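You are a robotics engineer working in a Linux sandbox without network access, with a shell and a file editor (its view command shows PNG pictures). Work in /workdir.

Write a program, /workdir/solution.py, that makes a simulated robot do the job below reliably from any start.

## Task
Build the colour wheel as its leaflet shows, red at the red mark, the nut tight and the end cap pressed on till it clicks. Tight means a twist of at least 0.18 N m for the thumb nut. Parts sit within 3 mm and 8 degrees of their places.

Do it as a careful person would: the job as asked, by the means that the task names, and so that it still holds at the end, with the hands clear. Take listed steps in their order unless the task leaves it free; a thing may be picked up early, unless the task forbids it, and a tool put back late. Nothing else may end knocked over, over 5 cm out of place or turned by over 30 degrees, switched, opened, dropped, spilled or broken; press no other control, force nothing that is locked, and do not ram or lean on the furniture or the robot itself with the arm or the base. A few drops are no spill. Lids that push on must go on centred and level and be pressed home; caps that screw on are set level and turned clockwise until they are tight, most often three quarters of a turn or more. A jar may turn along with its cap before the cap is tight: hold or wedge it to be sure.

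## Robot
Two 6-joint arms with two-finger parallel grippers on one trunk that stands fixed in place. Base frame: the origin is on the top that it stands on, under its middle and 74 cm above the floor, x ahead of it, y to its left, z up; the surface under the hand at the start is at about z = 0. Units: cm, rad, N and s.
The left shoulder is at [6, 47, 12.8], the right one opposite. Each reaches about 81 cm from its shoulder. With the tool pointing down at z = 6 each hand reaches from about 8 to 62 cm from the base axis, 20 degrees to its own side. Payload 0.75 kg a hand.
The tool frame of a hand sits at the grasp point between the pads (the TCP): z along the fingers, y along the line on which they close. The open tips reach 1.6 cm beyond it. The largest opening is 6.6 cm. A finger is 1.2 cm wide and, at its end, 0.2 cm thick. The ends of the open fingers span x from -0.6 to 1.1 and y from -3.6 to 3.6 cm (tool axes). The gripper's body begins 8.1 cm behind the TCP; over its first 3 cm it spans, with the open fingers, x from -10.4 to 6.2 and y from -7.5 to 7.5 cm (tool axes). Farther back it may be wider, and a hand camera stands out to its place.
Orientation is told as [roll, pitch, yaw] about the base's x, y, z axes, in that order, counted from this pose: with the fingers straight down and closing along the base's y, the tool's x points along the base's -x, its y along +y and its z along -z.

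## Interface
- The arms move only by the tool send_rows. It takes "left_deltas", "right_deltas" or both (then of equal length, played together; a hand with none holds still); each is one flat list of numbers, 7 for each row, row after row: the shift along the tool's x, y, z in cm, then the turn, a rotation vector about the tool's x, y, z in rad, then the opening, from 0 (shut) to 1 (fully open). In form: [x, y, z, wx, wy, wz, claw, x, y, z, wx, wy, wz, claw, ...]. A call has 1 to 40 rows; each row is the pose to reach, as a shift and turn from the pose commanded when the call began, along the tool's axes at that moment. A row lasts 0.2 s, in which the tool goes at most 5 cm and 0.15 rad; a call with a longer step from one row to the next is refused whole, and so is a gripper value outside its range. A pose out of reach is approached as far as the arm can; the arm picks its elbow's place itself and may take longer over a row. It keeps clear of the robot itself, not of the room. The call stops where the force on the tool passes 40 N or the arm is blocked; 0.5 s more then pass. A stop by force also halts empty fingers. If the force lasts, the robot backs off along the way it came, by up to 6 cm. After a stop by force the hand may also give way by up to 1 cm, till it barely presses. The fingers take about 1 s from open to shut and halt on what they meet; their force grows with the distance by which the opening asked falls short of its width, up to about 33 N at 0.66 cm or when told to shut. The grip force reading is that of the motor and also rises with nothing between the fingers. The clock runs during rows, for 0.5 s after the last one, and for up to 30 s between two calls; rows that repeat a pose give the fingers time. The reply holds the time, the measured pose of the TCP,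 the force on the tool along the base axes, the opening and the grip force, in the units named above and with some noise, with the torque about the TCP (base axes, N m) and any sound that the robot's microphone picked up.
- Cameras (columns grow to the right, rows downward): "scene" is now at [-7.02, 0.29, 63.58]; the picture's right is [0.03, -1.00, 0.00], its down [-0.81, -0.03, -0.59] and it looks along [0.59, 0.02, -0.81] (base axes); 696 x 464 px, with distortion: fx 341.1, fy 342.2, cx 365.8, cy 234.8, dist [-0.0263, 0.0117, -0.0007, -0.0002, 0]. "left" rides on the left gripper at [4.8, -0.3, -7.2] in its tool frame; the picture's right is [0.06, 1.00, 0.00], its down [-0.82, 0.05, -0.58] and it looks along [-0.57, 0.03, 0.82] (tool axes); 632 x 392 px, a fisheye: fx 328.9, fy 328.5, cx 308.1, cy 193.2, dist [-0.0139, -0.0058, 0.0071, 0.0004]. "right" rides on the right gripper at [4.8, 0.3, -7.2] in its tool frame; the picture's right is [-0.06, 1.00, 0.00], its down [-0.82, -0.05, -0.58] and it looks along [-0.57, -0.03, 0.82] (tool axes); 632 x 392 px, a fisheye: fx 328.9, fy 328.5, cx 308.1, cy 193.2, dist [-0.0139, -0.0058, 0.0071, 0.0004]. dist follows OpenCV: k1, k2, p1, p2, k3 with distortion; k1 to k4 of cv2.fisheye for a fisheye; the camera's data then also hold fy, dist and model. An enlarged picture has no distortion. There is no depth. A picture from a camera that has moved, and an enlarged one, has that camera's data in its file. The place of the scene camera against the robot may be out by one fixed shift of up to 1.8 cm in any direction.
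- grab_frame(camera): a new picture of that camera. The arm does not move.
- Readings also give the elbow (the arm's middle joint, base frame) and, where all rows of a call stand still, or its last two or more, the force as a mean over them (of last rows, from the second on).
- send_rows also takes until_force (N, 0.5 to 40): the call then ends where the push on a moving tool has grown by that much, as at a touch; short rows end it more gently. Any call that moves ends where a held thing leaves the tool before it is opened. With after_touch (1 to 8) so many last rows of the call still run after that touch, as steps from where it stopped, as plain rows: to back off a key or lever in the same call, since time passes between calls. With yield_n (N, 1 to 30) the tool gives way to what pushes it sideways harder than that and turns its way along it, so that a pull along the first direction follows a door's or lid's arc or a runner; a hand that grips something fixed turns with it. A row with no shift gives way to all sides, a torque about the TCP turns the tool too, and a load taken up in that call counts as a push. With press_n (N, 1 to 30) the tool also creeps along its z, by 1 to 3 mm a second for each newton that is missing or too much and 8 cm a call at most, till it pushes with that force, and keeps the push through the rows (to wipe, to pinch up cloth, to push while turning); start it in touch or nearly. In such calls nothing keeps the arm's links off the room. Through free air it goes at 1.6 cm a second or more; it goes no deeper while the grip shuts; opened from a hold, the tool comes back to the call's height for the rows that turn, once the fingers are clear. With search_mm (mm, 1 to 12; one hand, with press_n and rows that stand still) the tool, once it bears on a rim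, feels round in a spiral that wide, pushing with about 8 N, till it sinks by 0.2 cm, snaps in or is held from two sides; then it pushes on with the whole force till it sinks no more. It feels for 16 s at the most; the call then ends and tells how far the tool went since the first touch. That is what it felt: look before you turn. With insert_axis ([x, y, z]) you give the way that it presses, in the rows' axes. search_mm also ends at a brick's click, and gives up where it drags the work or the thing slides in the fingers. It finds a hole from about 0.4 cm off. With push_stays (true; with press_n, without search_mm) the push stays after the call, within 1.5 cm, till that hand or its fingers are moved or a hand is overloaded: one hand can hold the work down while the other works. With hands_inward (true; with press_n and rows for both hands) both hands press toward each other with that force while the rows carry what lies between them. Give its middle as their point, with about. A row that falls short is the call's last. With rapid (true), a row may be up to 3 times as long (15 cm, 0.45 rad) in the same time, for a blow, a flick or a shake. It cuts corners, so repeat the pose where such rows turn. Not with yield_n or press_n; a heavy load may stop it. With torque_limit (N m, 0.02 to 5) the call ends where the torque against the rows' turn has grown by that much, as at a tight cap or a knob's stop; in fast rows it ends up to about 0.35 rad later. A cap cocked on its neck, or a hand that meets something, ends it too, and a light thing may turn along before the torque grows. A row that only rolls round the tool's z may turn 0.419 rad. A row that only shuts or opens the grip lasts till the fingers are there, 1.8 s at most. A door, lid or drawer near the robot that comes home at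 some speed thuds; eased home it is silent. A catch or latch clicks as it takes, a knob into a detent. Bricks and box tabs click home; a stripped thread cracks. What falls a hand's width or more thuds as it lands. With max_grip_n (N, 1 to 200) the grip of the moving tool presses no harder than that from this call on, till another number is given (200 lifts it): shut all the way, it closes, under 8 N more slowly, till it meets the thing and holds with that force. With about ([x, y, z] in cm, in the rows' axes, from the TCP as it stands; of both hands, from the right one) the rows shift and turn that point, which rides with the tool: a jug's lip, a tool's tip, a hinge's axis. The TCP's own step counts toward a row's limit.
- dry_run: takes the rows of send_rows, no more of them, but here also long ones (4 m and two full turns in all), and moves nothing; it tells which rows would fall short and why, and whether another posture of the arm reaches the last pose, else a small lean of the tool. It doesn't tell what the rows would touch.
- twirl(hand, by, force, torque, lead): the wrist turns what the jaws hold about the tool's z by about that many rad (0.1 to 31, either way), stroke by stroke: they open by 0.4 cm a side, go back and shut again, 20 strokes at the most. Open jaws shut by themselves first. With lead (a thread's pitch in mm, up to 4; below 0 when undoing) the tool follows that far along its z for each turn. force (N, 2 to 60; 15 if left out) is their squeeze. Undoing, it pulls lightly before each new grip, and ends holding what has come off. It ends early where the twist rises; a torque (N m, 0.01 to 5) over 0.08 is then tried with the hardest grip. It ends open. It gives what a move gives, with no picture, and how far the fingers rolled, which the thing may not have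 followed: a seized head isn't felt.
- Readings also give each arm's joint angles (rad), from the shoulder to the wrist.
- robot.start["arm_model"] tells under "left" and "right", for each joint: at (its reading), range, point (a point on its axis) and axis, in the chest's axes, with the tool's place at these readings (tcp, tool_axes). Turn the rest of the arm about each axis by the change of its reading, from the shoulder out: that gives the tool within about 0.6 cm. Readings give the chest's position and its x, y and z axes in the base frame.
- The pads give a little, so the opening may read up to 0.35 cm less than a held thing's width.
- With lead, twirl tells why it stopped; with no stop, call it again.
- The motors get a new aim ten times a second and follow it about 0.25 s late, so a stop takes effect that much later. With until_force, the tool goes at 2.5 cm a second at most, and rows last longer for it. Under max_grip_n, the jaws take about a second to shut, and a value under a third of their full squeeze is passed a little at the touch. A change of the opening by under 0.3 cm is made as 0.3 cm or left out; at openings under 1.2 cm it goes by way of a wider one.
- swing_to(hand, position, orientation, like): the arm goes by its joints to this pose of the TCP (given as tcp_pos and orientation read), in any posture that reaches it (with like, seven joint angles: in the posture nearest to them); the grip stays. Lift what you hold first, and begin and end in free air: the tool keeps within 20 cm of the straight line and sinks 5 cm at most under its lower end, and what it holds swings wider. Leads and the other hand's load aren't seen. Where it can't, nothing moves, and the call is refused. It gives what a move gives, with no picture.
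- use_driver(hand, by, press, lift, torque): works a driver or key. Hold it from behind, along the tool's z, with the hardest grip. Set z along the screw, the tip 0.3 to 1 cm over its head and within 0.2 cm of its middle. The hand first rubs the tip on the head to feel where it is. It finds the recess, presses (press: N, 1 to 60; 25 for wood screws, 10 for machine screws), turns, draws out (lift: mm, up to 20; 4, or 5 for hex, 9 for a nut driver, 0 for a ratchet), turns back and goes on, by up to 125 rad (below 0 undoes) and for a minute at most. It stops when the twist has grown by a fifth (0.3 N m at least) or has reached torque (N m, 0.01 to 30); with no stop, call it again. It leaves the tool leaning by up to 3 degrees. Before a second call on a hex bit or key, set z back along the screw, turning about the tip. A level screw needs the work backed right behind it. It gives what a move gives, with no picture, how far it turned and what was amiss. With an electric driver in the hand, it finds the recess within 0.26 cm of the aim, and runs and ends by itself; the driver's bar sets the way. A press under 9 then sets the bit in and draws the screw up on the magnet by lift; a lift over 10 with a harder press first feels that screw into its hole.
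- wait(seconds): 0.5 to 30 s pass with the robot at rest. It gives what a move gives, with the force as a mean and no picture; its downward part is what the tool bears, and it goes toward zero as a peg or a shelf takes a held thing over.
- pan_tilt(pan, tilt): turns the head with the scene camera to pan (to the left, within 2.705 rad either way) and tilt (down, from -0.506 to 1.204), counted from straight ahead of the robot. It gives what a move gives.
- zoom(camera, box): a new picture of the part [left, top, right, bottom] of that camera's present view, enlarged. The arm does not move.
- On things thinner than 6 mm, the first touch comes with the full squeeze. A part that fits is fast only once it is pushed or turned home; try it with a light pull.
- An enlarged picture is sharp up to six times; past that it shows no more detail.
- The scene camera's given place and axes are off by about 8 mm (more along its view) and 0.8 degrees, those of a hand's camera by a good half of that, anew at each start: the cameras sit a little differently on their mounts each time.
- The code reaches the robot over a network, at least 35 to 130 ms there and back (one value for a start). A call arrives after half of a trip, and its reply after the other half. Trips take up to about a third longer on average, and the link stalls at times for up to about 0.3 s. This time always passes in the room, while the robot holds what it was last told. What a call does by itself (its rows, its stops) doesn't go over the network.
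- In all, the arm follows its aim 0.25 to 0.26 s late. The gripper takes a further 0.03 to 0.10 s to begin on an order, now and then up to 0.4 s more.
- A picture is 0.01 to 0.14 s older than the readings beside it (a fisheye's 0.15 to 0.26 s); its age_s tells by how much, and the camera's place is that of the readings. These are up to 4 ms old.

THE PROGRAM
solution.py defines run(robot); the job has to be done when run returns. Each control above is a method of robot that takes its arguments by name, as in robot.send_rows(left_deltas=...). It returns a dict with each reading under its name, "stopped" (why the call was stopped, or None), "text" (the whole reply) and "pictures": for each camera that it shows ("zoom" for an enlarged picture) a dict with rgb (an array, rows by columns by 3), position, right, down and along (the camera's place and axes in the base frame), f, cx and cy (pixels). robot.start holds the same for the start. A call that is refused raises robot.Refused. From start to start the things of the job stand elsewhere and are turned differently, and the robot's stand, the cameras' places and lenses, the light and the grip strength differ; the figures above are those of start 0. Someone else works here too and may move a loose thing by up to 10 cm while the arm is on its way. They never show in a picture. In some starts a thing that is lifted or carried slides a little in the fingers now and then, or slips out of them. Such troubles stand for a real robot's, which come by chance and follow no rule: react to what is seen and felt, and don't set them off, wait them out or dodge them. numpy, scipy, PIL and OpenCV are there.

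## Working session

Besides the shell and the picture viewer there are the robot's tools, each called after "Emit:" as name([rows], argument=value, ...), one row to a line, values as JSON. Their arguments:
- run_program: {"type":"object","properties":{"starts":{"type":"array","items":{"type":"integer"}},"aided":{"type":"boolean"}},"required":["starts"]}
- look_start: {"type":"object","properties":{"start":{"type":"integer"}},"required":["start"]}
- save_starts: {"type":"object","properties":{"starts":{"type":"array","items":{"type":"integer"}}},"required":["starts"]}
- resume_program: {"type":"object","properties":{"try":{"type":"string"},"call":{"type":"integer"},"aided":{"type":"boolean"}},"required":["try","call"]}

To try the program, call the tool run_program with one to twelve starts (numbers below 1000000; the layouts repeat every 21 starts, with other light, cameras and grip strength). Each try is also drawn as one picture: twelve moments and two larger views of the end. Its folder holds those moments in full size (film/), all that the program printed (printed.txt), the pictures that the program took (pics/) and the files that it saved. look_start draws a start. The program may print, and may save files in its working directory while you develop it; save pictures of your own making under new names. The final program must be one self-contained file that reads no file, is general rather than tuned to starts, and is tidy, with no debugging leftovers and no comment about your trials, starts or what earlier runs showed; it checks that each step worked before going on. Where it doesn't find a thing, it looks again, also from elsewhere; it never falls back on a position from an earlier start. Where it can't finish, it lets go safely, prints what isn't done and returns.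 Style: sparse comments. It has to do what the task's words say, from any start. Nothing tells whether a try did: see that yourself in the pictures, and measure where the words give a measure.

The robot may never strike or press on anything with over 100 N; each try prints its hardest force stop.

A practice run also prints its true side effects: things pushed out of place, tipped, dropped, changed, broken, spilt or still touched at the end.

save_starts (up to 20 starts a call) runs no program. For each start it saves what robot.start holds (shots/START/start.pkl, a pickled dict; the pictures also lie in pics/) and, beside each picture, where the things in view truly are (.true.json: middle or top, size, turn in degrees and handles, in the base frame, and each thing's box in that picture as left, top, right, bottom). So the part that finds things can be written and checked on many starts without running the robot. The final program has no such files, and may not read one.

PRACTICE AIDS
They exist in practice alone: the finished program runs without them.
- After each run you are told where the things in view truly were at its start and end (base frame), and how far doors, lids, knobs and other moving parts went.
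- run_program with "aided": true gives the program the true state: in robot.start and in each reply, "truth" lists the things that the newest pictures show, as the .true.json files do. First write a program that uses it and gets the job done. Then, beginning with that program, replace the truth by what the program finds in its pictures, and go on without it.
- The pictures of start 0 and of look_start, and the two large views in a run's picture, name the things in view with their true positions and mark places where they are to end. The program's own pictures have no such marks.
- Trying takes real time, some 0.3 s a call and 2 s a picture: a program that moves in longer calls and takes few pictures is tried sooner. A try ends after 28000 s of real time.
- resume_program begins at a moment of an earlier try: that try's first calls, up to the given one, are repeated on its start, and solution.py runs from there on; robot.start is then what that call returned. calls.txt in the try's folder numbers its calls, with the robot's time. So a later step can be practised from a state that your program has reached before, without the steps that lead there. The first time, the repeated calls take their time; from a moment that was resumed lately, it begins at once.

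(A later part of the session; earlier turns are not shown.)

```bash
cd /workdir/dev; ls; cat build.sh; wc -l src/*; cat src/f_build.py
```

```text
base0.py
build.sh
c1.py
c2.py
cap1.py
cap2.py
cap3.py
cap4.py
cap5.py
cap6.py
cap7.py
caps.py
dead.py
dev.py
drop.py
e.py
e1.py
e2.py
e3.py
e4.py
ed.py
el.py
f1.py
f2.py
final_040.py
g0.py
j1.py
j2.py
j3.py
j4.py
j5.py
k0.py
k1.py
k2.py
lib.py
m1.py
m2.py
m3.py
m4.py
m5.py
m6.py
m7.py
m8.py
m9.py
meas.txt
mont.py
mt.py
n.sh
nut.py
nut2.py
p1.py
p2.py
p3.py
peck.py
pk.py
q1.py
q2.py
q3.py
r.sh
s1.py
s2.py
scene_T.pkl
slips.py
src
src_019
src_020
src_025
src_026
src_031
src_039
src_040
src_042
st.py
st2.py
st3.py
t.py
t1.py
tip.py
v.py
v2.py
vv.py
w1.py
w2.py
x1.py
x2.py
x3.py
x4.py
#!/bin/bash
# usage: build.sh [experiment.py]
cd /workdir/dev
python - "$@" <<'P'
import glob,sys
s='\n\n'.join(open(f).read().rstrip('\n')+'\n' for f in sorted(glob.glob('src/*.py')))
if len(sys.argv)>1: s+=open('dev.py').read()+open(sys.argv[1]).read()
else: s=''.join(l for l in s.splitlines(True) if not l.lstrip().startswith('note('))
compile(s,'s','exec'); open('../solution.py','w').write(s)
P
   100 src/a_geom.py
   166 src/b_shapes.py
   141 src/b_zparts.py
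   171 src/c_view.py
   190 src/d_find.py
    55 src/d_table.py
   280 src/e_arm.py
   848 src/f_build.py
    14 src/g_run.py
  1965 total
# ---------------------------------------------------------------- the job

RELAY, SHOVE = 7, 5
CRUISE, TWIST = 3.3, 0.18
LET_GO = {COLLAR: 5.0, NUT: 6.2, CAP: POST_TOP - 0.4}
OVER_POST = POST_TOP + TIP + 1
NUT_GRIP, NUT_BEAR = 2.0, 6


class Builder:
    def __init__(self, robot):
        self.robot, self.setback = robot, (Trouble, robot.Refused, np.linalg.LinAlgError)
        self.arms = [Arm(robot, side) for side in ("right", "left")]
        self.parts, self.placed = leaflet(), []
        self.wheel, self.wheel_lost = np.eye(4), False
        self.lens = self.base = self.white = self.table = None
        self.active = self.held = self.grip = self.hold = self.aim = self.twist = None

    # -------- looking

    def overview(self):
        view = View(self.robot.grab_frame(camera="scene")["pictures"]["scene"])
        self.lens = view
        if self.base is not None:
            view.pose, view.white = self.base @ view.stated, self.white
        return view

    def close_up(self, centre, half):
        """An enlarged scene picture of a patch of the table."""
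        corners = [(centre[0] + sx * half[0], centre[1] + sy * half[1], BOARD) for sx in (-1, 1) for sy in (-1, 1)]
        uv = np.clip(self.lens.project(apply(inv(self.base @ self.lens.stated), corners)), 0, self.lens.size - 1)
        view = View(self.robot.zoom(camera="scene", box=[int(x) for x in (*uv.min(0), *uv.max(0))])["pictures"]["zoom"])
        view.pose, view.white = self.base @ view.stated, self.white
        return view

    def set_frame(self):
        """Finds the bare wheel and ties the working frame to it. Returns a picture of the table."""
        self.base, self.wheel = None, np.eye(4)
        for pan, tilt in ((0, 1.08), (0.3, 1.0), (-0.3, 1.0)):
            self.robot.pan_tilt(pan=pan, tilt=tilt)
            view = self.overview()
            T, share = find_wheel(view, inv(view.stated) @ pose(33, 0, -TABLE), 15)
            if share > 0.5:
                break
        else:
            raise Trouble("the wheel's base was not found")
        self.base = inv(view.stated @ T)
        near = self.close_up((0, 0), (13, 13))
        T, _, _ = near.fit_wheel(inv(near.pose), [], (1, 1, 1, 0.05, 0.05, 0.05), (8, 4, 3, 2))
        self.base, self.white = inv(near.stated @ T), bare_face(near, T)
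        view.pose, view.white = self.base @ view.stated, self.white
        for arm in self.arms:
            arm.base = self.base
        return view

    def follow_wheel(self):
        """Looks for the wheel from the head. True if it has been moved."""
        view = self.overview()
        T, share = find_wheel(view, inv(view.pose) @ self.wheel, 13, self.fitted())
        note("follow", unpose(view.pose @ T), share)
        if share < 0.4:
            raise Trouble("the wheel's base was not found")
        found = pose(*(view.pose @ T)[:2, 3], rz=yaw_of(view.pose @ T))
        moved, self.wheel_lost = apart(found, self.wheel, 2) > 0.7, False
        if moved:
            self.wheel = found
        return moved

    def find(self, views, part, guess=None):
        """How well a part fits at its likeliest place in some views, and its pose there."""
        built = [(shape, self.wheel @ seat) for shape, seat in self.fitted()]
        self.table.surface = self.table.heights([(WHEEL, self.wheel), *built], 0, self.table.floor)
        views = [(view.without([(POST, self.wheel)]), *rest) for view, *rest in views]
        fit, T = locate(views, part, self.table, guess)
        note("found", part.name, fit, None if T is None else unpose(T))
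        return fit, T

    def survey(self, part, views, on_wheel=False):
        """Looks for a part, but not where other things are known to be or where it was sought in vain."""
        vain = [(part.shape, T) for T in part.missed if sum(apart(T, other, 2) < 3 for other in part.missed) > 1]
        alike = [(other.shape, self.wheel @ other.seat) for other in self.placed if other.colour[0] < -1]
        known = self.loose(part) + alike * (part.shape is CAP) if on_wheel else self.things(part)
        views = [(view.without(known + vain), *rest) for view, *rest in views]
        return self.find(views, part)

    def whole_table(self):
        return [(self.close_up((x, y), (18, 21)), (x, y), (14, 17), BOARD) for x in (-18, 9) for y in (-31, 2, 35)]

    def calibrate(self, arm):
        """Looks at the wheel from several sides to learn how the arm and its camera really sit."""
        x, y, _ = apply(arm.base, arm.shoulder)
        sightings, fingers = [], []
        for side, distance, height, turn, lean, roll in ((0, 11, 15, 0, 0, 0), (-0.7, 9, 12, -1.3, 0.1, 0.2),
                                                         (0.7, 9, 12, 1.3, 0.1, -0.2), (0, 7, 12, 0, 0.25, 0),
                                                         (0, 19, 7, 0, 0.05, 0), (0, 12, 11, 0, -0.25, 0)):
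            toward = pose(rz=np.arctan2(y, x))
            goal = toward @ pose(*polar(distance, side, height), rz=turn + PI) @ pose(rx=roll, ry=-lean) @ DOWN
            while arm.posture(goal)[0] < 1:
                goal[:3, 3] += 0.5 * toward[:3, 0]
            arm.swing(goal)
            view = arm.look()
            if sightings:
                T, share, _ = view.fit_wheel(inv(view.pose), [], (1, 1, 1, 0.05, 0.05, 0.05), (40, 20, 10, 5, 3, 2))
            if not sightings or share < 0.6:
                T, share = find_wheel(view, inv(view.pose), 7)
            if share < 0.5:
                continue
            if not sightings:
                arm.base, arm.white = inv(view.pose @ T) @ arm.base, bare_face(view, T)
            sightings.append((arm.q, inv(arm.mount) @ view.mount @ T))
            arm.calibrate(sightings)
            if len(sightings) > 3:
                rows = finger_edges(arm.width)
                T, share, _ = view.fit(inv(view.mount), lambda T: (rows, 0 * view.levels),
                                       (0.15, 0.15, 0.15, 1e-4, 1e-4, 1e-4), (14, 7, 4, 2), faint=0.1)
                if share > 0.7:
                    fingers.append(inv(T)[:3, 3])
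        if len(sightings) < 4:
            raise Trouble(f"the {arm.side} hand's camera did not find the wheel")
        arm.calibrate(sightings, np.median(fingers, 0) if fingers else None)
        note("calib", arm.side, unpose(inv(arm.base)), np.degrees(arm.offsets), unpose(arm.mount @ inv(arm.stated_mount)), len(fingers))

    def sight_wheel(self, view, *new):
        guess = inv(view.pose) @ self.wheel
        for spread, spans in ((0.2, (10, 5, 3, 2)), (1.0, (45, 22, 11, 5, 3, 2))):
            sigma = (spread, spread, 0.15, 0.004, 0.004, spread / 10)
            T, share, count = view.fit_wheel(guess, self.fitted(*new), sigma, spans)
            note("wheel", unpose(view.pose @ T), share, count)
            if share > 0.5 and count > 40:
                self.wheel = view.pose @ T
                return
        self.wheel_lost = True
        raise Trouble("the wheel's base is not where it was")

    def sight_on_wheel(self, view, part):
        """The pose of a part if a picture shows it at its seat or on the post, else None."""
        shape, wheel, levels = part.shape, inv(view.pose) @ self.wheel, np.zeros_like(view.levels)
        for other in sorted(self.placed, key=lambda other: other.top):
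            if other is not part and other.top >= part.top:
                view.cover(other.shape, wheel @ other.seat, 1 + 10 * (other.top - part.top), levels)
        if shape is not CAP:
            view.cover(disc(POST_RADIUS, POST_TOP, foot=part.top), wheel, 100, levels, margin=2)
        view.levels = np.maximum(view.levels, levels)
        guesses, sigma = [part.seat], (0.15, 0.15, 0.2, 0.03, 0.03, 0.08)
        if shape in (NUT, CAP):
            guesses, sigma = [part.seat, raised(part.seat, 0.6)], (0.3 if shape is NUT else 0.1,) * 2 + (0.3, 0.02, 0.02, 0.02)
        elif shape is POINTER:
            guesses = [part.seat @ pose(rz=turn) for turn in sorted(np.arange(-7, 8) * 0.21, key=abs)]
        best = 0.4, None
        for guess in guesses:
            T, share, _ = view.fit_shape(shape, wheel @ guess, sigma, (24, 12, 6, 3, 2))
            note("on wheel", part.name, unpose(inv(wheel @ part.seat) @ T), share, colour_match(view, part, T))
            best = max(best, (share * colour_match(view, part, T) ** 0.5, view.pose @ T), key=first)
            if best[0] > 0.75:
                break
        return best[1]

    def on_post(self, T):
        x, y, z = (inv(self.wheel) @ T)[:3, 3]
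        return np.hypot(x, y) < 0.8 and z < POST_TOP - 0.2

    def arrived(self, part):
        """Whether a part was last seen at its seat or, if it needs more than setting down, on the post."""
        if part.lies is None or part.shape in (NUT, CAP):
            return part.lies is not None and self.on_post(part.lies)
        seat = self.wheel @ part.seat
        off = unpose(inv(seat) @ nearest_turn(part.shape, part.lies, seat))
        return norm(off[:2]) < 0.3 and abs(off[2]) < 0.55 and norm(off[3:]) < 0.11

    # -------- getting about

    def fitted(self, *new):
        return [(part.shape, part.seat) for part in (*self.placed, *new)]

    def loose(self, without):
        return [(part.shape, part.lies) for part in self.parts if part.lies is not None and part is not without]

    def things(self, without):
        built = [(shape, self.wheel @ seat) for shape, seat in self.fitted()]
        return [(WHEEL, self.wheel), (POST, self.wheel), *built, *self.table.robot, *self.loose(without)]

    def obstacles(self, without, margins=(0.25, 1.0)):
        return [self.table.heights(self.things(without), margin) for margin in margins]

    def park(self, arm):
        goal = arm.base @ pose(28, arm.shoulder[1], 24) @ DOWN
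        if self.active is arm:
            self.travel(arm, goal)
        else:
            arm.swing(goal)

    def use(self, arm):
        if self.active not in (None, arm):
            self.park(self.active)
        self.active = arm

    def go_to(self, grip, place):
        """Brings the handier arm, with open jaws, to where it would hold a shape at a place."""
        heights = self.obstacles(None)
        ways = [(*self.effort(arm, grip, place[None], 0.5, heights), arm) for arm in self.arms]
        _, turned, arm = min(ways, key=lambda way: way[0][0] - 0.5 * (way[2] is self.active))
        self.use(arm)
        arm.claw, self.aim = 1.0, turned[0] @ grip.tool
        self.travel(arm, self.aim)
        return arm

    def go_over(self, place, z):
        grip = grips(NUT)[0]
        return self.go_to(grip, pose(*place[:2], z - grip.tool[2, 3]))

    def waypoints(self, arm, goal):
        """Joint positions: the present one, the goal's, and others over them and round the wheel."""
        start, middle = arm.tool, arm.tool_at((arm.q + arm.need(goal)) / 2)
        stops = []
        for end, rise, pull in itertools.product((start, goal), (0, 1.5, 3, 5, 8, 11), (0, 4)):
            inward = apply(arm.base, arm.shoulder)[:2] - end[:2, 3]
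            stops += [pose(*inward * pull / norm(inward), rise) @ end] * (rise + pull > 0)
        for T, (radius, z), angle in itertools.product((middle, goal), ((8, 8), (14, 7.5)), np.arange(8) * PI / 4):
            stops.append(frame(T[:3, :3].T, apply(self.wheel, polar(radius, angle, z))))
        return [arm.q, arm.need(goal)] + [q for q in map(arm.joints, stops) if q is not None]

    def travel(self, arm, goal):
        """Takes the hand, with what it holds, to a goal by a short way that leaves room."""
        points = [BODY] + [finger_hull(side, width)[::2].reshape(-1, 3)
                           for side in (-1, 1) for width in (arm.width, arm.width if self.held else FULL_OPEN)]
        if self.held:
            points += [apply(self.hold, share * self.held.shape.solid[::2]) for share in (0.5, 1)]
        points, joints = np.vstack(points), self.waypoints(arm, goal)
        margins = (0, 0.5, 1, 1.5, 2)
        maps = list(zip(margins, self.obstacles(self.held, margins)))
        stops = np.array([arm.tool_at(q) for q in joints])

        def room(poses):
            cloud = apply(poses, points)
            return np.max([np.minimum(margin, self.table.clearance(heights, cloud)) for margin, heights in maps], 0)

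        def risk(a, b):
            count = int(1.5 * apart(stops[a], stops[b])) + 2
            poses = np.array([arm.tool_at(q) for q in np.linspace(joints[a], joints[b], count)])
            away = apart(poses[:, None], stops[:2], 2)
            lack = np.minimum((at_ends + 0.3 * away).min(1), 2) - room(poses)
            low = np.minimum(CRUISE - apply(poses, points)[..., 2].min(1), away.min(1) - 1.5)
            return 40 * max(lack.max() - 0.2, 0) ** 2 + 20 * max(lack.max() - 0.2, 0) + 5 * max(low.max(), 0)

        at_ends, checked = room(stops[:2]), {}
        cost = apart(stops[:, None], stops) + 2
        for _ in range(8):
            while True:
                before, way = dijkstra(cost, indices=0, return_predecessors=True)[1], [1]
                while way[0]:
                    way.insert(0, before[way[0]])
                legs = list(zip(way, way[1:]))
                if all(leg in checked for leg in legs):
                    break
                for leg in set(legs) - set(checked):
                    checked[leg] = risk(*leg)
                    cost[leg] += checked[leg]
            note("way", [int(i) for i in way], [round(checked[leg]) for leg in legs], len(checked))
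            if max(checked[leg] for leg in legs) > 110:
                break
            if arm.allows(*stops[way[1:]]):
                return arm.swing(*stops[way[1:]])
            cost[way[:-1], way[1:]] += 25
        raise Trouble(f"the {arm.side} hand has no free way")

    # -------- planning
< truncated lines 376-630 >
...at, z, out))
            view = arm.look()
            if not self.inspect(view):
                raise Trouble(f"the {self.held.name} slid in the fingers")
            self.sight_wheel(view)
            if norm(arm.miss(self.over(seat, z, out))) < 1:
                return
        raise Trouble(f"the {self.held.name} did not get over its place")

    def fit_block(self, seat):
        """Lowers a block between its neighbours, a little outward where there is room, and then onto its pegs."""
        arm, shape = self.active, self.held.shape
        between = 1.3 if shape is COLOUR_BLOCK else 1.8
        for _ in range(4):
            self.take_aim(seat, shape.height + 0.9, 0.3)
            arm.glide(self.over(seat, shape.height + 0.4, 0.3), 0.3)
            arm.settle(self.over(seat, shape.height + 0.4, 0.3), 0.15, 0.25, self.hold[:3, 3], 3)
            note("over", self.off(seat))
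            arm.glide(self.over(seat, between + 0.1, 0.3), 0.3)
            note("between", self.off(seat))
            if self.height > between + 0.6:
                continue
            arm.glide(self.over(seat, between), 0.15)
            arm.settle(self.over(seat, between), 0.08, 0.25, self.hold[:3, 3], 4)
            note("aimed", self.off(seat))
            self.lower(0.3)
            note("in", self.off(seat))
            if PEG_TOP - 0.3 < self.height < PEG_TOP:
                arm.bear(5)
            if self.height > PEG_TOP - 0.3:
                arm.search(6, 3)
                note("searched", self.off(seat))
            if 0.05 < self.height <= PEG_TOP - 0.3:
                self.lower(-0.25)
                note("down", self.off(seat))
            if self.height < 0.25:
                return self.let_go(0.4, 3 if shape is COLOUR_BLOCK else POST_TOP - 1)
            arm.rise(shape.height + 0.6 - self.height)
        raise Trouble(f"the {self.held.name} did not go onto its pegs")

    def thread(self, seat):
        """Starts the held part on the post. Feeling for it may tilt the part, so gentle tries come first."""
        arm, aim = self.active, seat
        for attempt in range(8):
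            self.take_aim(aim, POST_TOP + 1)
            arm.glide(self.over(aim, POST_TOP + 0.35), 0.3)
            arm.settle(self.over(aim, POST_TOP + 0.35), 0.08, 0.25, self.hold[:3, 3], 4)
            note("aimed", self.off(seat))
            self.lower(POST_TOP - 0.5)
            if POST_TOP - 0.35 < self.height < POST_TOP - 0.15:
                self.lower(POST_TOP - 0.65)
            note("in", self.off(seat), arm.reply[arm.side + "_ft_force"])
            missed = (inv(self.wheel @ seat) @ arm.tool @ self.hold)[:2, 3]
            aim = seat @ pose(*-0.13 * missed / max(norm(missed), 0.15))
            if self.height > POST_TOP - 0.35 and attempt > 3:
                arm.search(4, 4)
                note("searched", self.off(seat), arm.reply[arm.side + "_ft_force"])
            if self.height < POST_TOP - 0.35 and self.threaded(self.inspect):
                return
            arm.rise(POST_TOP + 1 - self.height)
        raise Trouble(f"the {self.held.name} did not go onto the post")

    def threaded(self, mask):
        view = self.active.look()
        mask(view)
        self.sight_wheel(view)
        return self.on_post(self.active.tool @ self.hold)

    def slide_down(self, seat, z):
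        arm = self.active
        self.wheel[:2, 3] = (arm.tool @ self.hold)[:2, 3]
        for _ in range(7):
            before = self.height
            if before > z + 0.12:
                arm.glide(self.over(seat, max(before - 2.5, z - 0.25)), 0.3, free=before > z + 2.5)
                note("slid", self.off(seat), arm.reply[arm.side + "_ft_force"])
            if self.height > before - 0.05:
                break
        if not self.threaded(lambda view: view.cover(self.held.shape, inv(view.mount) @ self.hold, HIDDEN, margin=5)):
            raise Trouble(f"the {self.held.name} went down beside the post")

    def fit(self, seat):
        """Sets the held part on its seat, lets go and looks where it is."""
        arm, part = self.active, self.held
        self.aim = self.wheel @ seat @ self.grip.tool
        if part.shape.spin > PI:
            self.fit_block(seat)
        else:
            self.thread(seat)
            self.slide_down(seat, LET_GO.get(part.shape, seat[2, 3]))
            felt = arm.tool @ self.hold
            self.let_go(1.0, OVER_POST - arm.tool[2, 3])
        view = arm.look()
        self.sight_wheel(view, part)
        part.lies = self.sight_on_wheel(view, part)
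        if part.lies is None and part.shape is COLLAR:
            part.lies = felt  # it mirrors the dark gripper and hardly shows against the pointer

    def straighten(self, nut):
        """Turns the pointer back to the red mark if it has been nudged, before the nut clamps it."""
        pointer, grip = next(part for part in self.placed if part.shape is POINTER), copy.copy(grips(POINTER)[0])
        grip.tool = pose(-4.5) @ grip.tool
        for _ in range(3):
            view = self.go_over(self.wheel[:2, 3], OVER_POST).look().without([(NUT, nut.lies)])
            self.sight_wheel(view)
            seat, lies = self.wheel @ pointer.seat, self.sight_on_wheel(view, pointer)
            turn = 0 if lies is None else yaw_of(inv(seat) @ nearest_turn(POINTER, lies, seat))
            note("pointer", np.degrees(turn), lies is None)
            if abs(turn) < 0.065:
                return
            arm = self.go_to(grip, seat @ pose(z=4, rz=turn))
            hold = inv(seat) @ raised(self.aim, -4)
            self.reach_down(pointer, seat @ hold)
            arm.jaws(POINTER.width + 0.5)
            for share in np.linspace(0, 1, int(abs(turn) / 0.15) + 2)[1:]:
                arm.glide(seat @ pose(rz=-turn * share) @ hold, 0.3)
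            arm.settle(seat @ pose(rz=-turn) @ hold, 0.08, 0.25, (PAD_X, 0, TIP), 3)
            arm.jaws(0)
            arm.jaws(grip.opening)
            arm.rise(OVER_POST - arm.tool[2, 3])

    def grip_nut(self, nut, roll, off_axis):
        """Takes the nut anew, with the wrist rolled back. It turns true on the tool's axis, but holds best mid-pad."""
        arm = self.active
        arm.jaws(NUT.width + 1.4)
        arm.roll(roll, 0.4)
        nut.lies = self.sight_on_wheel(arm.look(), nut)
        if nut.lies is None:
            raise Trouble("the thumb nut was not seen on the post")
        self.wheel[:2, 3] = nut.lies[:2, 3]
        goal = pose(*nut.lies[:3, 3], rz=yaw_of(arm.tool @ DOWN)) @ pose(off_axis, 0, NUT_GRIP) @ DOWN
        if norm(arm.miss(goal)) > 1:
            arm.glide(raised(goal, 0.2))
        arm.settle(goal, 0.15, 0.25, (0, 0, 1), 4)
        arm.jaws(0)
        if abs(arm.width - NUT.width + 0.15) > 0.35:
            raise Trouble("the thumb nut was not gripped")

    def try_twist(self, friction):
        """Turns on in small steps till the nut resists enough or creeps out of the grip. Returns the twist that it held."""
        arm, twists = self.active, [0.0]
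        arm.bear(NUT_BEAR)
        start = arm.tool
        for _ in range(14):
            arm.roll(arm.rolled + 0.08, 0.03)
            twists.append(arm.twist - friction)
            if np.mean(twists[-2:]) > TWIST + 0.1 or twists[-1] > 0.36 or norm(arm.miss(start)[:2]) > 0.55:
                break
        note("tight", np.round(twists, 2).tolist(), friction, arm.miss(start))
        arm.ease()
        return max(np.convolve(twists, (0.5, 0.5)).max(), max(twists) - 0.07)

    def tighten(self, nut):
        """Screws the nut down stroke by stroke, bearing on it so that the wheel's base does not turn along."""
        arm, idle, twists = self.go_over(self.wheel[:2, 3], OVER_POST), [0.1], []
        for _ in range(16):
            self.grip_nut(nut, -ROLL, 0.05)
            arm.bear(NUT_BEAR)
            note("bear", arm.reply[arm.side + "_ft_force"], unpose(inv(self.wheel) @ arm.tool @ DOWN))
            if arm.roll(ROLL, 0.2, torque_limit=0.06):
                idle.append(arm.twist)
                note("stroke", arm.twist, arm.width, arm.reply[arm.side + "_ft_force"], apply(inv(self.wheel) @ arm.tool, (0, 0, 0)))
                arm.ease()
                continue
            self.grip_nut(nut, min(arm.rolled, 1.5), PAD_X - 0.05)
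            twists.append(self.try_twist(np.median(idle)))
            self.twist, margin = max(twists), 0.08 if len(twists) < 3 else 0.04
            if self.twist > TWIST + margin and (nut.lies - self.wheel @ nut.seat)[2, 3] < 0.25:
                arm.jaws(NUT.width + 1.4)
                return arm.rise(OVER_POST - arm.tool[2, 3])
        raise Trouble("the thumb nut did not get tight")

    def press(self, cap):
        """Presses the cap home with the shut fingertips."""
        arm = self.go_over(self.wheel[:2, 3], OVER_POST + 0.7)
        view = arm.look()
        self.sight_wheel(view, cap)
        cap.lies = self.sight_on_wheel(view, cap)
        if cap.lies is None:
            raise Trouble("the end cap was not seen on the post")
        arm.jaws(0)
        top = self.wheel @ cap.seat @ pose(z=CAP_TOP, rz=yaw_of(inv(self.wheel) @ arm.tool @ DOWN)) @ DOWN @ pose(-PAD_X, 0, -TIP)
        arm.settle(raised(top, 0.9), 0.1, 0.25, (PAD_X, 0, TIP), 4)
        arm.glide(raised(arm.tool, arm.miss(top)[2]), 0.2, free=False)
        for force in (12, 19, 26, 33):
            if force == 12 or not self.clicked():
                arm.bear(force)
                note("pressed", unpose(inv(top) @ arm.tool), arm.reply[arm.side + "_ft_force"], arm.width)
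        arm.ease()
        arm.rise(1.5)
        arm.jaws(FULL_OPEN)
        cap.lies = self.sight_on_wheel(arm.look(), cap)
        if cap.lies is None or not self.clicked():
            raise Trouble("the end cap did not click")

    def clicked(self):
        return any(arm.snapped for arm in self.arms)

    # -------- step by step

    def seek(self, part):
        """Looks for a part on the table and on the wheel, from the head and then with the hands."""
        if self.active:
            self.park(self.active)
        self.follow_wheel()
        centre = self.wheel[:2, 3]
        fits = [self.survey(part, self.whole_table())]
        if best_of(fits, 0.75) is None:
            fits.append(self.survey(part, [(self.close_up(centre, (16, 16)), centre, (12, 12), PEG_TOP)], True))
        if best_of(fits, 0.75) is None:
            view = self.go_over(centre, OVER_POST + 1).look()
            self.sight_wheel(view)
            fits.append(self.survey(part, [(view, centre, (10, 10), PEG_TOP)], True))
            seated = self.sight_on_wheel(view, part)
            fits.append((0.0 if seated is None else 0.7, seated))
        for x, y in ((-6, -20), (8, -30), (-6, 25), (8, 35)):
            if best_of(fits, 0.35) is None:
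                fits.append(self.survey(part, [(self.go_over((x, y), 13).look(), (x, y), (16, 16), BOARD)]))
        part.lies = best_of(fits, 0.35)
        if part.lies is None:
            part.missed = []
            raise Trouble(f"the {part.name} was not found")

    def attempt(self, part):
        sought = part.lies is None
        if sought:
            self.seek(part)
        if not self.arrived(part):
            part.last = part.lies
            grip, source, target, then = self.choose(part)
            if then is None:
                part.lies = None  # shut fingers hide the part, so the head has to look before and after a push
                if sought:
                    self.shove(part, grip, source)
            elif self.approach(part, grip, source):
                self.take(part, grip)
                then(target)
        if self.arrived(part):
            if part.shape is NUT:
                self.straighten(part)
                self.tighten(part)
            elif part.shape is CAP:
                self.press(part)
            part.lies = None
            self.placed.append(part)

    def recover(self):
        """Gets the hand free and empty after a step went wrong."""
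        arm = self.active
        if self.held:
            self.held.last = arm.tool
            arm.jaws(0)
        if self.held and holds(arm, self.grip):
            self.lift()
        else:
            self.held = None
            arm.jaws(max(arm.width + 0.5, arm.claw * FULL_OPEN) if arm.claw else arm.width + 1.2)
            arm.rise(OVER_POST - arm.tool[2, 3])
        if self.wheel_lost:
            arm.rise(OVER_POST + 3 - arm.tool[2, 3])
            self.park(arm)
            self.follow_wheel()
        if self.held:
            self.put_aside()

    def assemble(self, part):
        troubled = False
        for arm in self.arms:
            arm.setbacks, arm.snapped = [], False
        for _ in range(16):
            try:
                if troubled and self.active:
                    self.recover()
                troubled, self.aim = False, None
                self.attempt(part)
            except self.setback as trouble:
                print(f"Trying again: {trouble}")
                note("TROUBLE", trouble)
                troubled = part.upset = True
                if self.aim is not None:
                    self.active.setbacks.append((self.aim, 3))
            if part in self.placed:
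                return
        raise Trouble(f"the {part.name} could not be fitted")

    def prepare(self):
        """Calibrates both arms on the wheel, anew if it is moved meanwhile, and finds the parts."""
        for _ in range(3):
            try:
                for arm in self.arms:
                    self.park(arm)
                view = self.set_frame()
                for arm in self.arms:
                    self.calibrate(arm)
                    self.park(arm)
                if not self.follow_wheel():
                    self.table = Table(view, self.arms[0].base, [arm.shoulder for arm in self.arms])
                    views = self.whole_table()
                    for part in self.parts:
                        part.lies = best_of([self.survey(part, views)], 0.35)
                    return
            except Trouble as trouble:
                print(f"Trying again: {trouble}")
        raise Trouble("the arms could not be calibrated")

    def withdraw(self):
        """Sets down what is still held and takes the hand clear."""
        for step in (self.recover, self.recover, lambda: self.park(self.active)) if self.active else ():
            try:
                step()
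            except self.setback as trouble:
                print(f"While withdrawing: {trouble}")


def best_of(fits, enough):
    fit, T = max(fits, key=first)
    return T if fit > enough else None


def holds(arm, grip):
    return abs(arm.width - grip.width + 0.1) < 0.4


def nearest_turn(shape, T, like):
    """The same pose of a symmetric shape, turned as nearly like another as can be."""
    T = T @ shape.reversed if T[:3, 2] @ like[:3, 2] < 0 else T
    turn = yaw_of(inv(T) @ like)
    return T @ pose(rz=shape.spin * round(turn / shape.spin) if shape.spin else turn)
```

```bash
cd /workdir/dev; sed -n 270,535p src/f_build.py
```

```text
        turned = places[:, None] @ grip.turns
        T = turned @ rest @ grip.tool
        cost = (arm.strain(T) + arm.strain(raised(T, rise))) / 2
        T = T[cost < np.inf]
        room, berth = self.table.clearance(heights[1], apply(T, BODY)), arm.berth(T, grip.opening)
        extra = np.where((room > 0.3) & (berth > -0.8), 2 / (0.2 + abs(room)) + 3 * np.maximum(0, 2 - berth) ** 2, np.inf)
        if fingers:
            tips = np.vstack([finger_hull(side, grip.opening)[:12:2].reshape(-1, 3) for side in (-1, 1)])
            extra += 20 * np.maximum(0, -self.table.clearance(heights[0], apply(T, tips)))
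        cost[cost < np.inf] += extra
        return cost.min(1), turned[np.arange(len(places)), cost.argmin(1)]

    def plans(self, part):
        """Ways to go on with a part, the easiest first: to its seat, to a free spot, or with a push."""
        shape, heights = part.shape, self.obstacles(part)
        over = shape.height + 1 if shape.spin > PI else POST_TOP + 1 - part.seat[2, 3]
        ways = list(itertools.product(self.arms, grips(shape)))
        puts = {way: self.effort(*way, (self.wheel @ part.seat)[None], over, heights, False)
                for way in ways if not way[1].rough}
        puts = {way: (put + way[1].unfit, target) for way, (put, target) in puts.items()}
        takes = {way: self.effort(*way, part.lies[None], 4, heights) for way in puts}
        found = [(way[1].cost + takes[way][0][0] + put[0], *way, takes[way][1][0], inv(self.wheel) @ target[0], self.fit)
                 for way, (put, target) in puts.items()]
        if min(map(first, found)) > 14:
            takes = {way: self.effort(*way, part.lies[None], 4, heights) for way in ways}
            easiest = sorted(ways, key=lambda way: way[1].cost + takes[way][0][0])[:10]
            spots = self.spots(shape, heights[1])
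            stops = {way: self.effort(*way, spots, 4, heights) for way in dict.fromkeys([*easiest, *puts])}
            onward = np.min([way[1].cost + stops[way][0] + put for way, (put, _) in puts.items()], 0)
            onward = RELAY + np.minimum(onward, RELAY + np.min(
                [way[1].cost + stops[way][0] + (stops[way][0] + onward).min() for way in puts], 0))
            for way in stops:
                total = way[1].cost + takes[way][0][0] + stops[way][0] + onward
                found.append((total.min(), *way, takes[way][1][0], stops[way][1][total.argmin()], self.set_down))
            best, take = min(map(first, found)), easiest[0][1].cost + takes[easiest[0]][0][0]
            if (take > 12 or best == np.inf) and not self.on_post(part.lies):
                after = best - take if best < np.inf else 0
                found += [(SHOVE + cost + after, *rest) for cost, *rest in self.shoves(part, ways, heights)]
        return sorted((plan for plan in found if plan[0] < np.inf), key=first)

    def plans_to_right(self, part):
        """Ways to take a part that has tipped over and to put it down upright, the easiest first."""
        shape, heights, found = part.shape, self.obstacles(part), []
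        places = np.array([part.lies, part.lies @ shape.reversed])
        takes = {way: self.effort(*way, places, 4, heights) for way in itertools.product(self.arms, rightings(shape))}
        for arm, grip in sorted(takes, key=lambda way: way[1].cost + takes[way][0].min())[:16]:
            take, sources = takes[arm, grip]
            put, spot = self.free_spot(arm, grip.shut, shape, heights, part.lies)
            found.append((grip.cost + take.min() + put, arm, grip, sources[take.argmin()], spot, self.set_down))
        return sorted((plan for plan in found if plan[0] < np.inf), key=first)

    def free_spot(self, arm, grip, shape, heights, near):
        """How awkward it is to put down a shape, and the best spot for it."""
        costs, spots = self.effort(arm, grip, self.spots(shape, heights[1]), 4, heights, rest=grip.rest)
        costs += 0.1 * norm((spots - near)[:, :2, 3], axis=1)
        costs += np.maximum(0, RIM + 6 - norm((spots - self.wheel)[:, :2, 3], axis=1))
        return next(((costs[i], spots[i]) for i in costs.argsort()[:20]
                     if arm.joints(spots[i] @ grip.rest @ grip.tool) is not None), (np.inf, near))

    def shoves(self, part, ways, heights):
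        """Plans that shove a part to where it is easier to take, allowing for a turn that is not foreseen."""
        shape, lies = part.shape, part.lies
        results = np.array([[lies @ pushes[0].result @ pose(rz=a) for a in (0, -0.25, 0.25)] for pushes in strokes(shape)])
        later = np.min([way[1].cost + self.effort(*way, results.reshape(-1, 4, 4), 4, heights)[0] for way in ways], 0)
        later, results = np.minimum(later, 45).reshape(-1, 3).mean(1), results[:, 0]
        later += 0.7 * (norm((results - self.wheel)[:, :2, 3], axis=1) - norm((lies - self.wheel)[:2, 3]))
        later += 20 * np.maximum(0, -0.3 - self.table.clearance(heights[0], apply(results, shape.outline)))
        for arm, (pushes, result, onward) in itertools.product(self.arms, zip(strokes(shape), results, later)):
            tools = np.array([push.tool for push in pushes])
            costs = np.max([self.effort(arm, BARE_HAND, at @ tools, 4, heights)[0] for at in (lies, lies @ pushes[0].shift)], 0)
            costs += [push.cost for push in pushes]
            yield costs.min() + onward, arm, pushes[costs.argmin()], lies, result, None

    def spots(self, shape, heights):
        """Poses in which a shape would lie flat and free."""
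        spots = np.array([pose(x, y, self.table.at(self.table.floor, np.array([x, y])))
                          for x, y in itertools.product(np.arange(-20, 12, 2.0), np.arange(-26, 32, 2.0))])
        turns = np.array([pose(rz=yaw) for yaw in np.arange(0, max(shape.spin, 0.01), PI / 8)])
        spots = (spots[:, None] @ turns).reshape(-1, 4, 4)
        under = self.table.at(heights, apply(spots, np.vstack([shape.outline[::2], 0.5 * shape.outline[::4]])))
        return spots[(under == spots[:, 2, 3:]).all(1)]

    def choose(self, part):
        """The easiest plan that the arm can begin without meeting the robot itself."""
        for _ in range(12):
            plans = self.plans_to_right(part) if tipped(part.lies) else self.plans(part)
            if not plans:
                break
            _, arm, grip, source, target, then = plans[0]
            self.use(arm)
            arm.claw, self.aim = 1.0, source @ grip.tool
            if arm.berth(self.aim, FULL_OPEN) < 2:
                arm.jaws(grip.opening)
            if arm.allows(raised(self.aim, 4), self.aim):
                note("plan", part.name, plans[0][0], arm.side, unpose(grip.tool @ DOWN), unpose(source), unpose(target), then and then.__name__, arm.berth(self.aim, grip.opening))
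                return grip, source, target, then
            note("refused", unpose(grip.tool @ DOWN), arm.side, arm.berth(self.aim, grip.opening))
            arm.setbacks.append((self.aim, 30))
        part.missed.append(part.lies)
        part.lies = None
        raise Trouble(f"no hand can bring the {part.name} to its place")

    # -------- picking up

    def approach(self, part, grip, source):
        """Looks at a part from ever nearer and lowers the fingers beside it. False if the plan has to be made anew."""
        arm, shape = self.active, part.shape
        self.travel(arm, raised(source @ grip.tool, 4))
        view = arm.look()
        foot = BOARD if norm((source - self.wheel)[:2, 3]) > RIM + 2 else source[2, 3]
        part.lies = (self.sight_on_wheel(view, part) if self.on_post(source)
                     else best_of([self.find([(view, source[:2, 3], (3, 3), foot)], part, source)], 0.48))
        if part.lies is None:
            part.missed.append(source)
            raise Trouble(f"the {part.name} is not where it was")
        part.lies = nearest_turn(shape, part.lies, source)
        goal = part.lies @ grip.tool
        if self.arrived(part) or apart(source, part.lies) > 3 or any(arm.joints(raised(goal, z)) is None for z in (0, 3)):
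            return False
        if arm.berth(goal, arm.width) < 2 and not arm.allows(goal):
            return False
        if not arm.glide(raised(goal, shape.depth + 0.8), 1.0):
            raise Trouble(f"the hand was stopped over the {part.name}")
        view = arm.look()
        sigma = 0.2, 0.2, 0.08, 0.02, 0.02, 0.04
        T, share, _ = view.fit_shape(shape, inv(view.pose) @ part.lies, sigma, (12, 6, 3, 2), part.lies[:3, :3])
        note("close", unpose(view.pose @ T), share, colour_match(view, part, T))
        if share * colour_match(view, part, T) ** 0.5 < 0.35:
            raise Trouble(f"the {part.name} was lost from sight")
        part.lies = nearest_turn(shape, view.pose @ T, source)
        arm.jaws(grip.opening)
        self.reach_down(part, part.lies @ grip.tool)
        return True

    def reach_down(self, part, goal):
        arm = self.active
        arm.settle(raised(goal, part.shape.depth + 0.6), 0.15, 0.4, tries=2)
        arm.glide(raised(goal, 0.25), 0.4)
        for _ in range(3):
            if (0.06 < -arm.miss(goal)[2] < 0.9 or arm.miss(goal)[2] > 0.25) and arm.push < 10:
                arm.glide(goal)
        note("at grip", unpose(inv(goal) @ arm.tool), arm.push)
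        if arm.push > 10:
            arm.ease()
        if abs(arm.miss(goal)[2]) > 0.35:
            raise Trouble(f"the fingers did not get down beside the {part.name}")

    def shove(self, part, push, source):
        arm = self.active
        arm.jaws(0)
        self.travel(arm, raised(source @ push.tool, 3))
        self.reach_down(part, source @ push.tool)
        arm.glide(source @ push.shift @ push.tool, 0.3)
        arm.glide(source @ pose(*0.8 * push.shift[:3, 3]) @ push.tool)
        arm.rise(3)

    def take(self, part, grip):
        arm = self.active
        hold, grip = inv(arm.tool @ inv(grip.tool) @ grip.shut.tool) @ part.lies, grip.shut
        arm.jaws(0)
        note("width", arm.width, arm.reply[arm.side + "_grip_force"])
        if not holds(arm, grip):
            part.lies = None
            raise Trouble(f"the {part.name} was not gripped")
        hold[1, 3] = inv(grip.tool)[1, 3]
        self.held, self.grip, self.hold, part.lies = part, grip, hold, None
        self.lift()

    def lift(self):
        on_post = self.on_post(self.active.tool @ self.hold)
        self.active.rise(POST_TOP + 1 - self.height if on_post else 2)

    # -------- putting down

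    def inspect(self, view):
        """Measures how the part sits in the hand, and masks it in the picture. True if the hold is still good."""
        arm, part, grip = self.active, self.held, self.grip
        if not holds(arm, grip):
            raise Trouble(f"the {part.name} slipped out")
        guess = inv(view.mount) @ self.hold
        sigma = (0.3, 0.3, 0.2, 0.08, 0.08, 0.08) if grip.rough else (0.3, 0.05, 0.15, 0.02, 0.05, 0.03)
        T, share, count = view.fit_shape(part.shape, guess, sigma, (16, 8, 4, 3, 2))
        if share < 0.75:
            pads = inv(view.mount) @ pose(PAD_X, 0, TIP - 0.4)
            fits = [view.fit_shape(part.shape, pads @ pose(ry=tilt) @ inv(pads) @ guess, sigma, (16, 8, 4, 3, 2))
                    for tilt in (0.2, -0.2, 0.4, -0.4)]
            fits.append(view.fit_shape(part.shape, guess, np.maximum(sigma, (0.7, 0.1, 0.5, 0, 0.25, 0)), (60, 30, 15, 8, 4, 3, 2)))
            best = max(fits, key=lambda fit: fit[1] * fit[2])
            T, share, count = best if best[1] * best[2] > 1.25 * share * count else (T, share, count)
        note("hold", unpose(inv(guess) @ T), share, count)
        if share < 0.45:
            return False
        view.cover(part.shape, T, HIDDEN, margin=3)
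        self.hold = view.mount @ T @ pose(rz=0 if part.shape.spin else -yaw_of(inv(guess) @ T))
        slid = unpose(grip.tool @ self.hold)
        return abs(slid[0]) < 0.8 and -0.45 < slid[2] < 0.5 and norm(slid[3:]) < 0.15

    def let_go(self, clearance, rise):
        arm = self.active
        arm.jaws(self.grip.width + clearance)
        if tilt_of(self.grip.rest):
            arm.glide(arm.tool @ pose(z=-2.5), 0.3)
        arm.rise(rise)
        if arm.squeeze > 8:
            raise Trouble(f"the {self.held.name} stuck in the fingers")
        self.held.last, self.held = arm.tool, None

    def set_down(self, spot):
        arm, part, rest = self.active, self.held, spot @ self.grip.rest
        self.travel(arm, raised(rest, 2.5) @ self.grip.tool)
        self.inspect(arm.look())
        goal = rest @ inv(self.hold)
        if arm.joints(raised(goal, 2)) is None or tilt_of(self.grip.rest):
            goal = rest @ self.grip.tool
        lowest = np.vstack([apply(self.hold, part.shape.solid), *(finger_hull(side, arm.width)[0] for side in (-1, 1))])
        goal = raised(goal, spot[2, 3] - apply(goal, lowest)[:, 2].min())
        arm.glide(raised(goal, 0.5))
        arm.glide(raised(goal, -0.2), 0.2, free=False)
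        part.lies = at_height(arm.tool @ self.hold @ inv(self.grip.rest), spot[2, 3])
        note("set down", unpose(inv(rest) @ arm.tool @ self.hold), arm.push)
        self.let_go(1.2, 3)

    def put_aside(self):
        """Sets the held part down level on a free spot, however it now sits in the fingers."""
        actual, heights = copy.copy(self.grip), self.obstacles(self.held)
        actual.tool = self.grip.tool if tilt_of(self.grip.rest) else inv(self.hold)
        for grip in (actual, self.grip):
            cost, spot = self.free_spot(self.active, grip, self.held.shape, heights, self.active.tool)
            if cost < np.inf:
                self.grip = grip
                return self.set_down(spot)
        raise Trouble(f"there is no room for the {self.held.name}")

    def over(self, seat, z, out=0.0):
        """The tool's pose that holds the part at a height z over the wheel, and out from its seat."""
        return self.wheel @ at_height(seat, z) @ pose(y=out) @ inv(self.hold)

    @property
    def height(self):
        return (inv(self.wheel) @ self.active.tool @ self.hold)[2, 3]

    def lower(self, z):
        self.active.glide(raised(self.active.tool, z - self.height), 0.15, free=False)

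    def take_aim(self, seat, z, out=0.0):
        """Brings the part over its seat and looks at both."""
        arm = self.active
        for _ in range(3):
            if norm(arm.miss(self.over(seat, z, out))[:2]) > 1:
                self.travel(arm, self.over(seat, z, out))
            else:
                arm.glide(self.over(seat, z, out))
            view = arm.look()
            if not self.inspect(view):
                raise Trouble(f"the {self.held.name} slid in the fingers")
            self.sight_wheel(view)
            if norm(arm.miss(self.over(seat, z, out))) < 1:
                return
        raise Trouble(f"the {self.held.name} did not get over its place")

    def fit_block(self, seat):
        """Lowers a block between its neighbours, a little outward where there is room, and then onto its pegs."""
        arm, shape = self.active, self.held.shape
        between = 1.3 if shape is COLOUR_BLOCK else 1.8
        for _ in range(4):
            self.take_aim(seat, shape.height + 0.9, 0.3)
```

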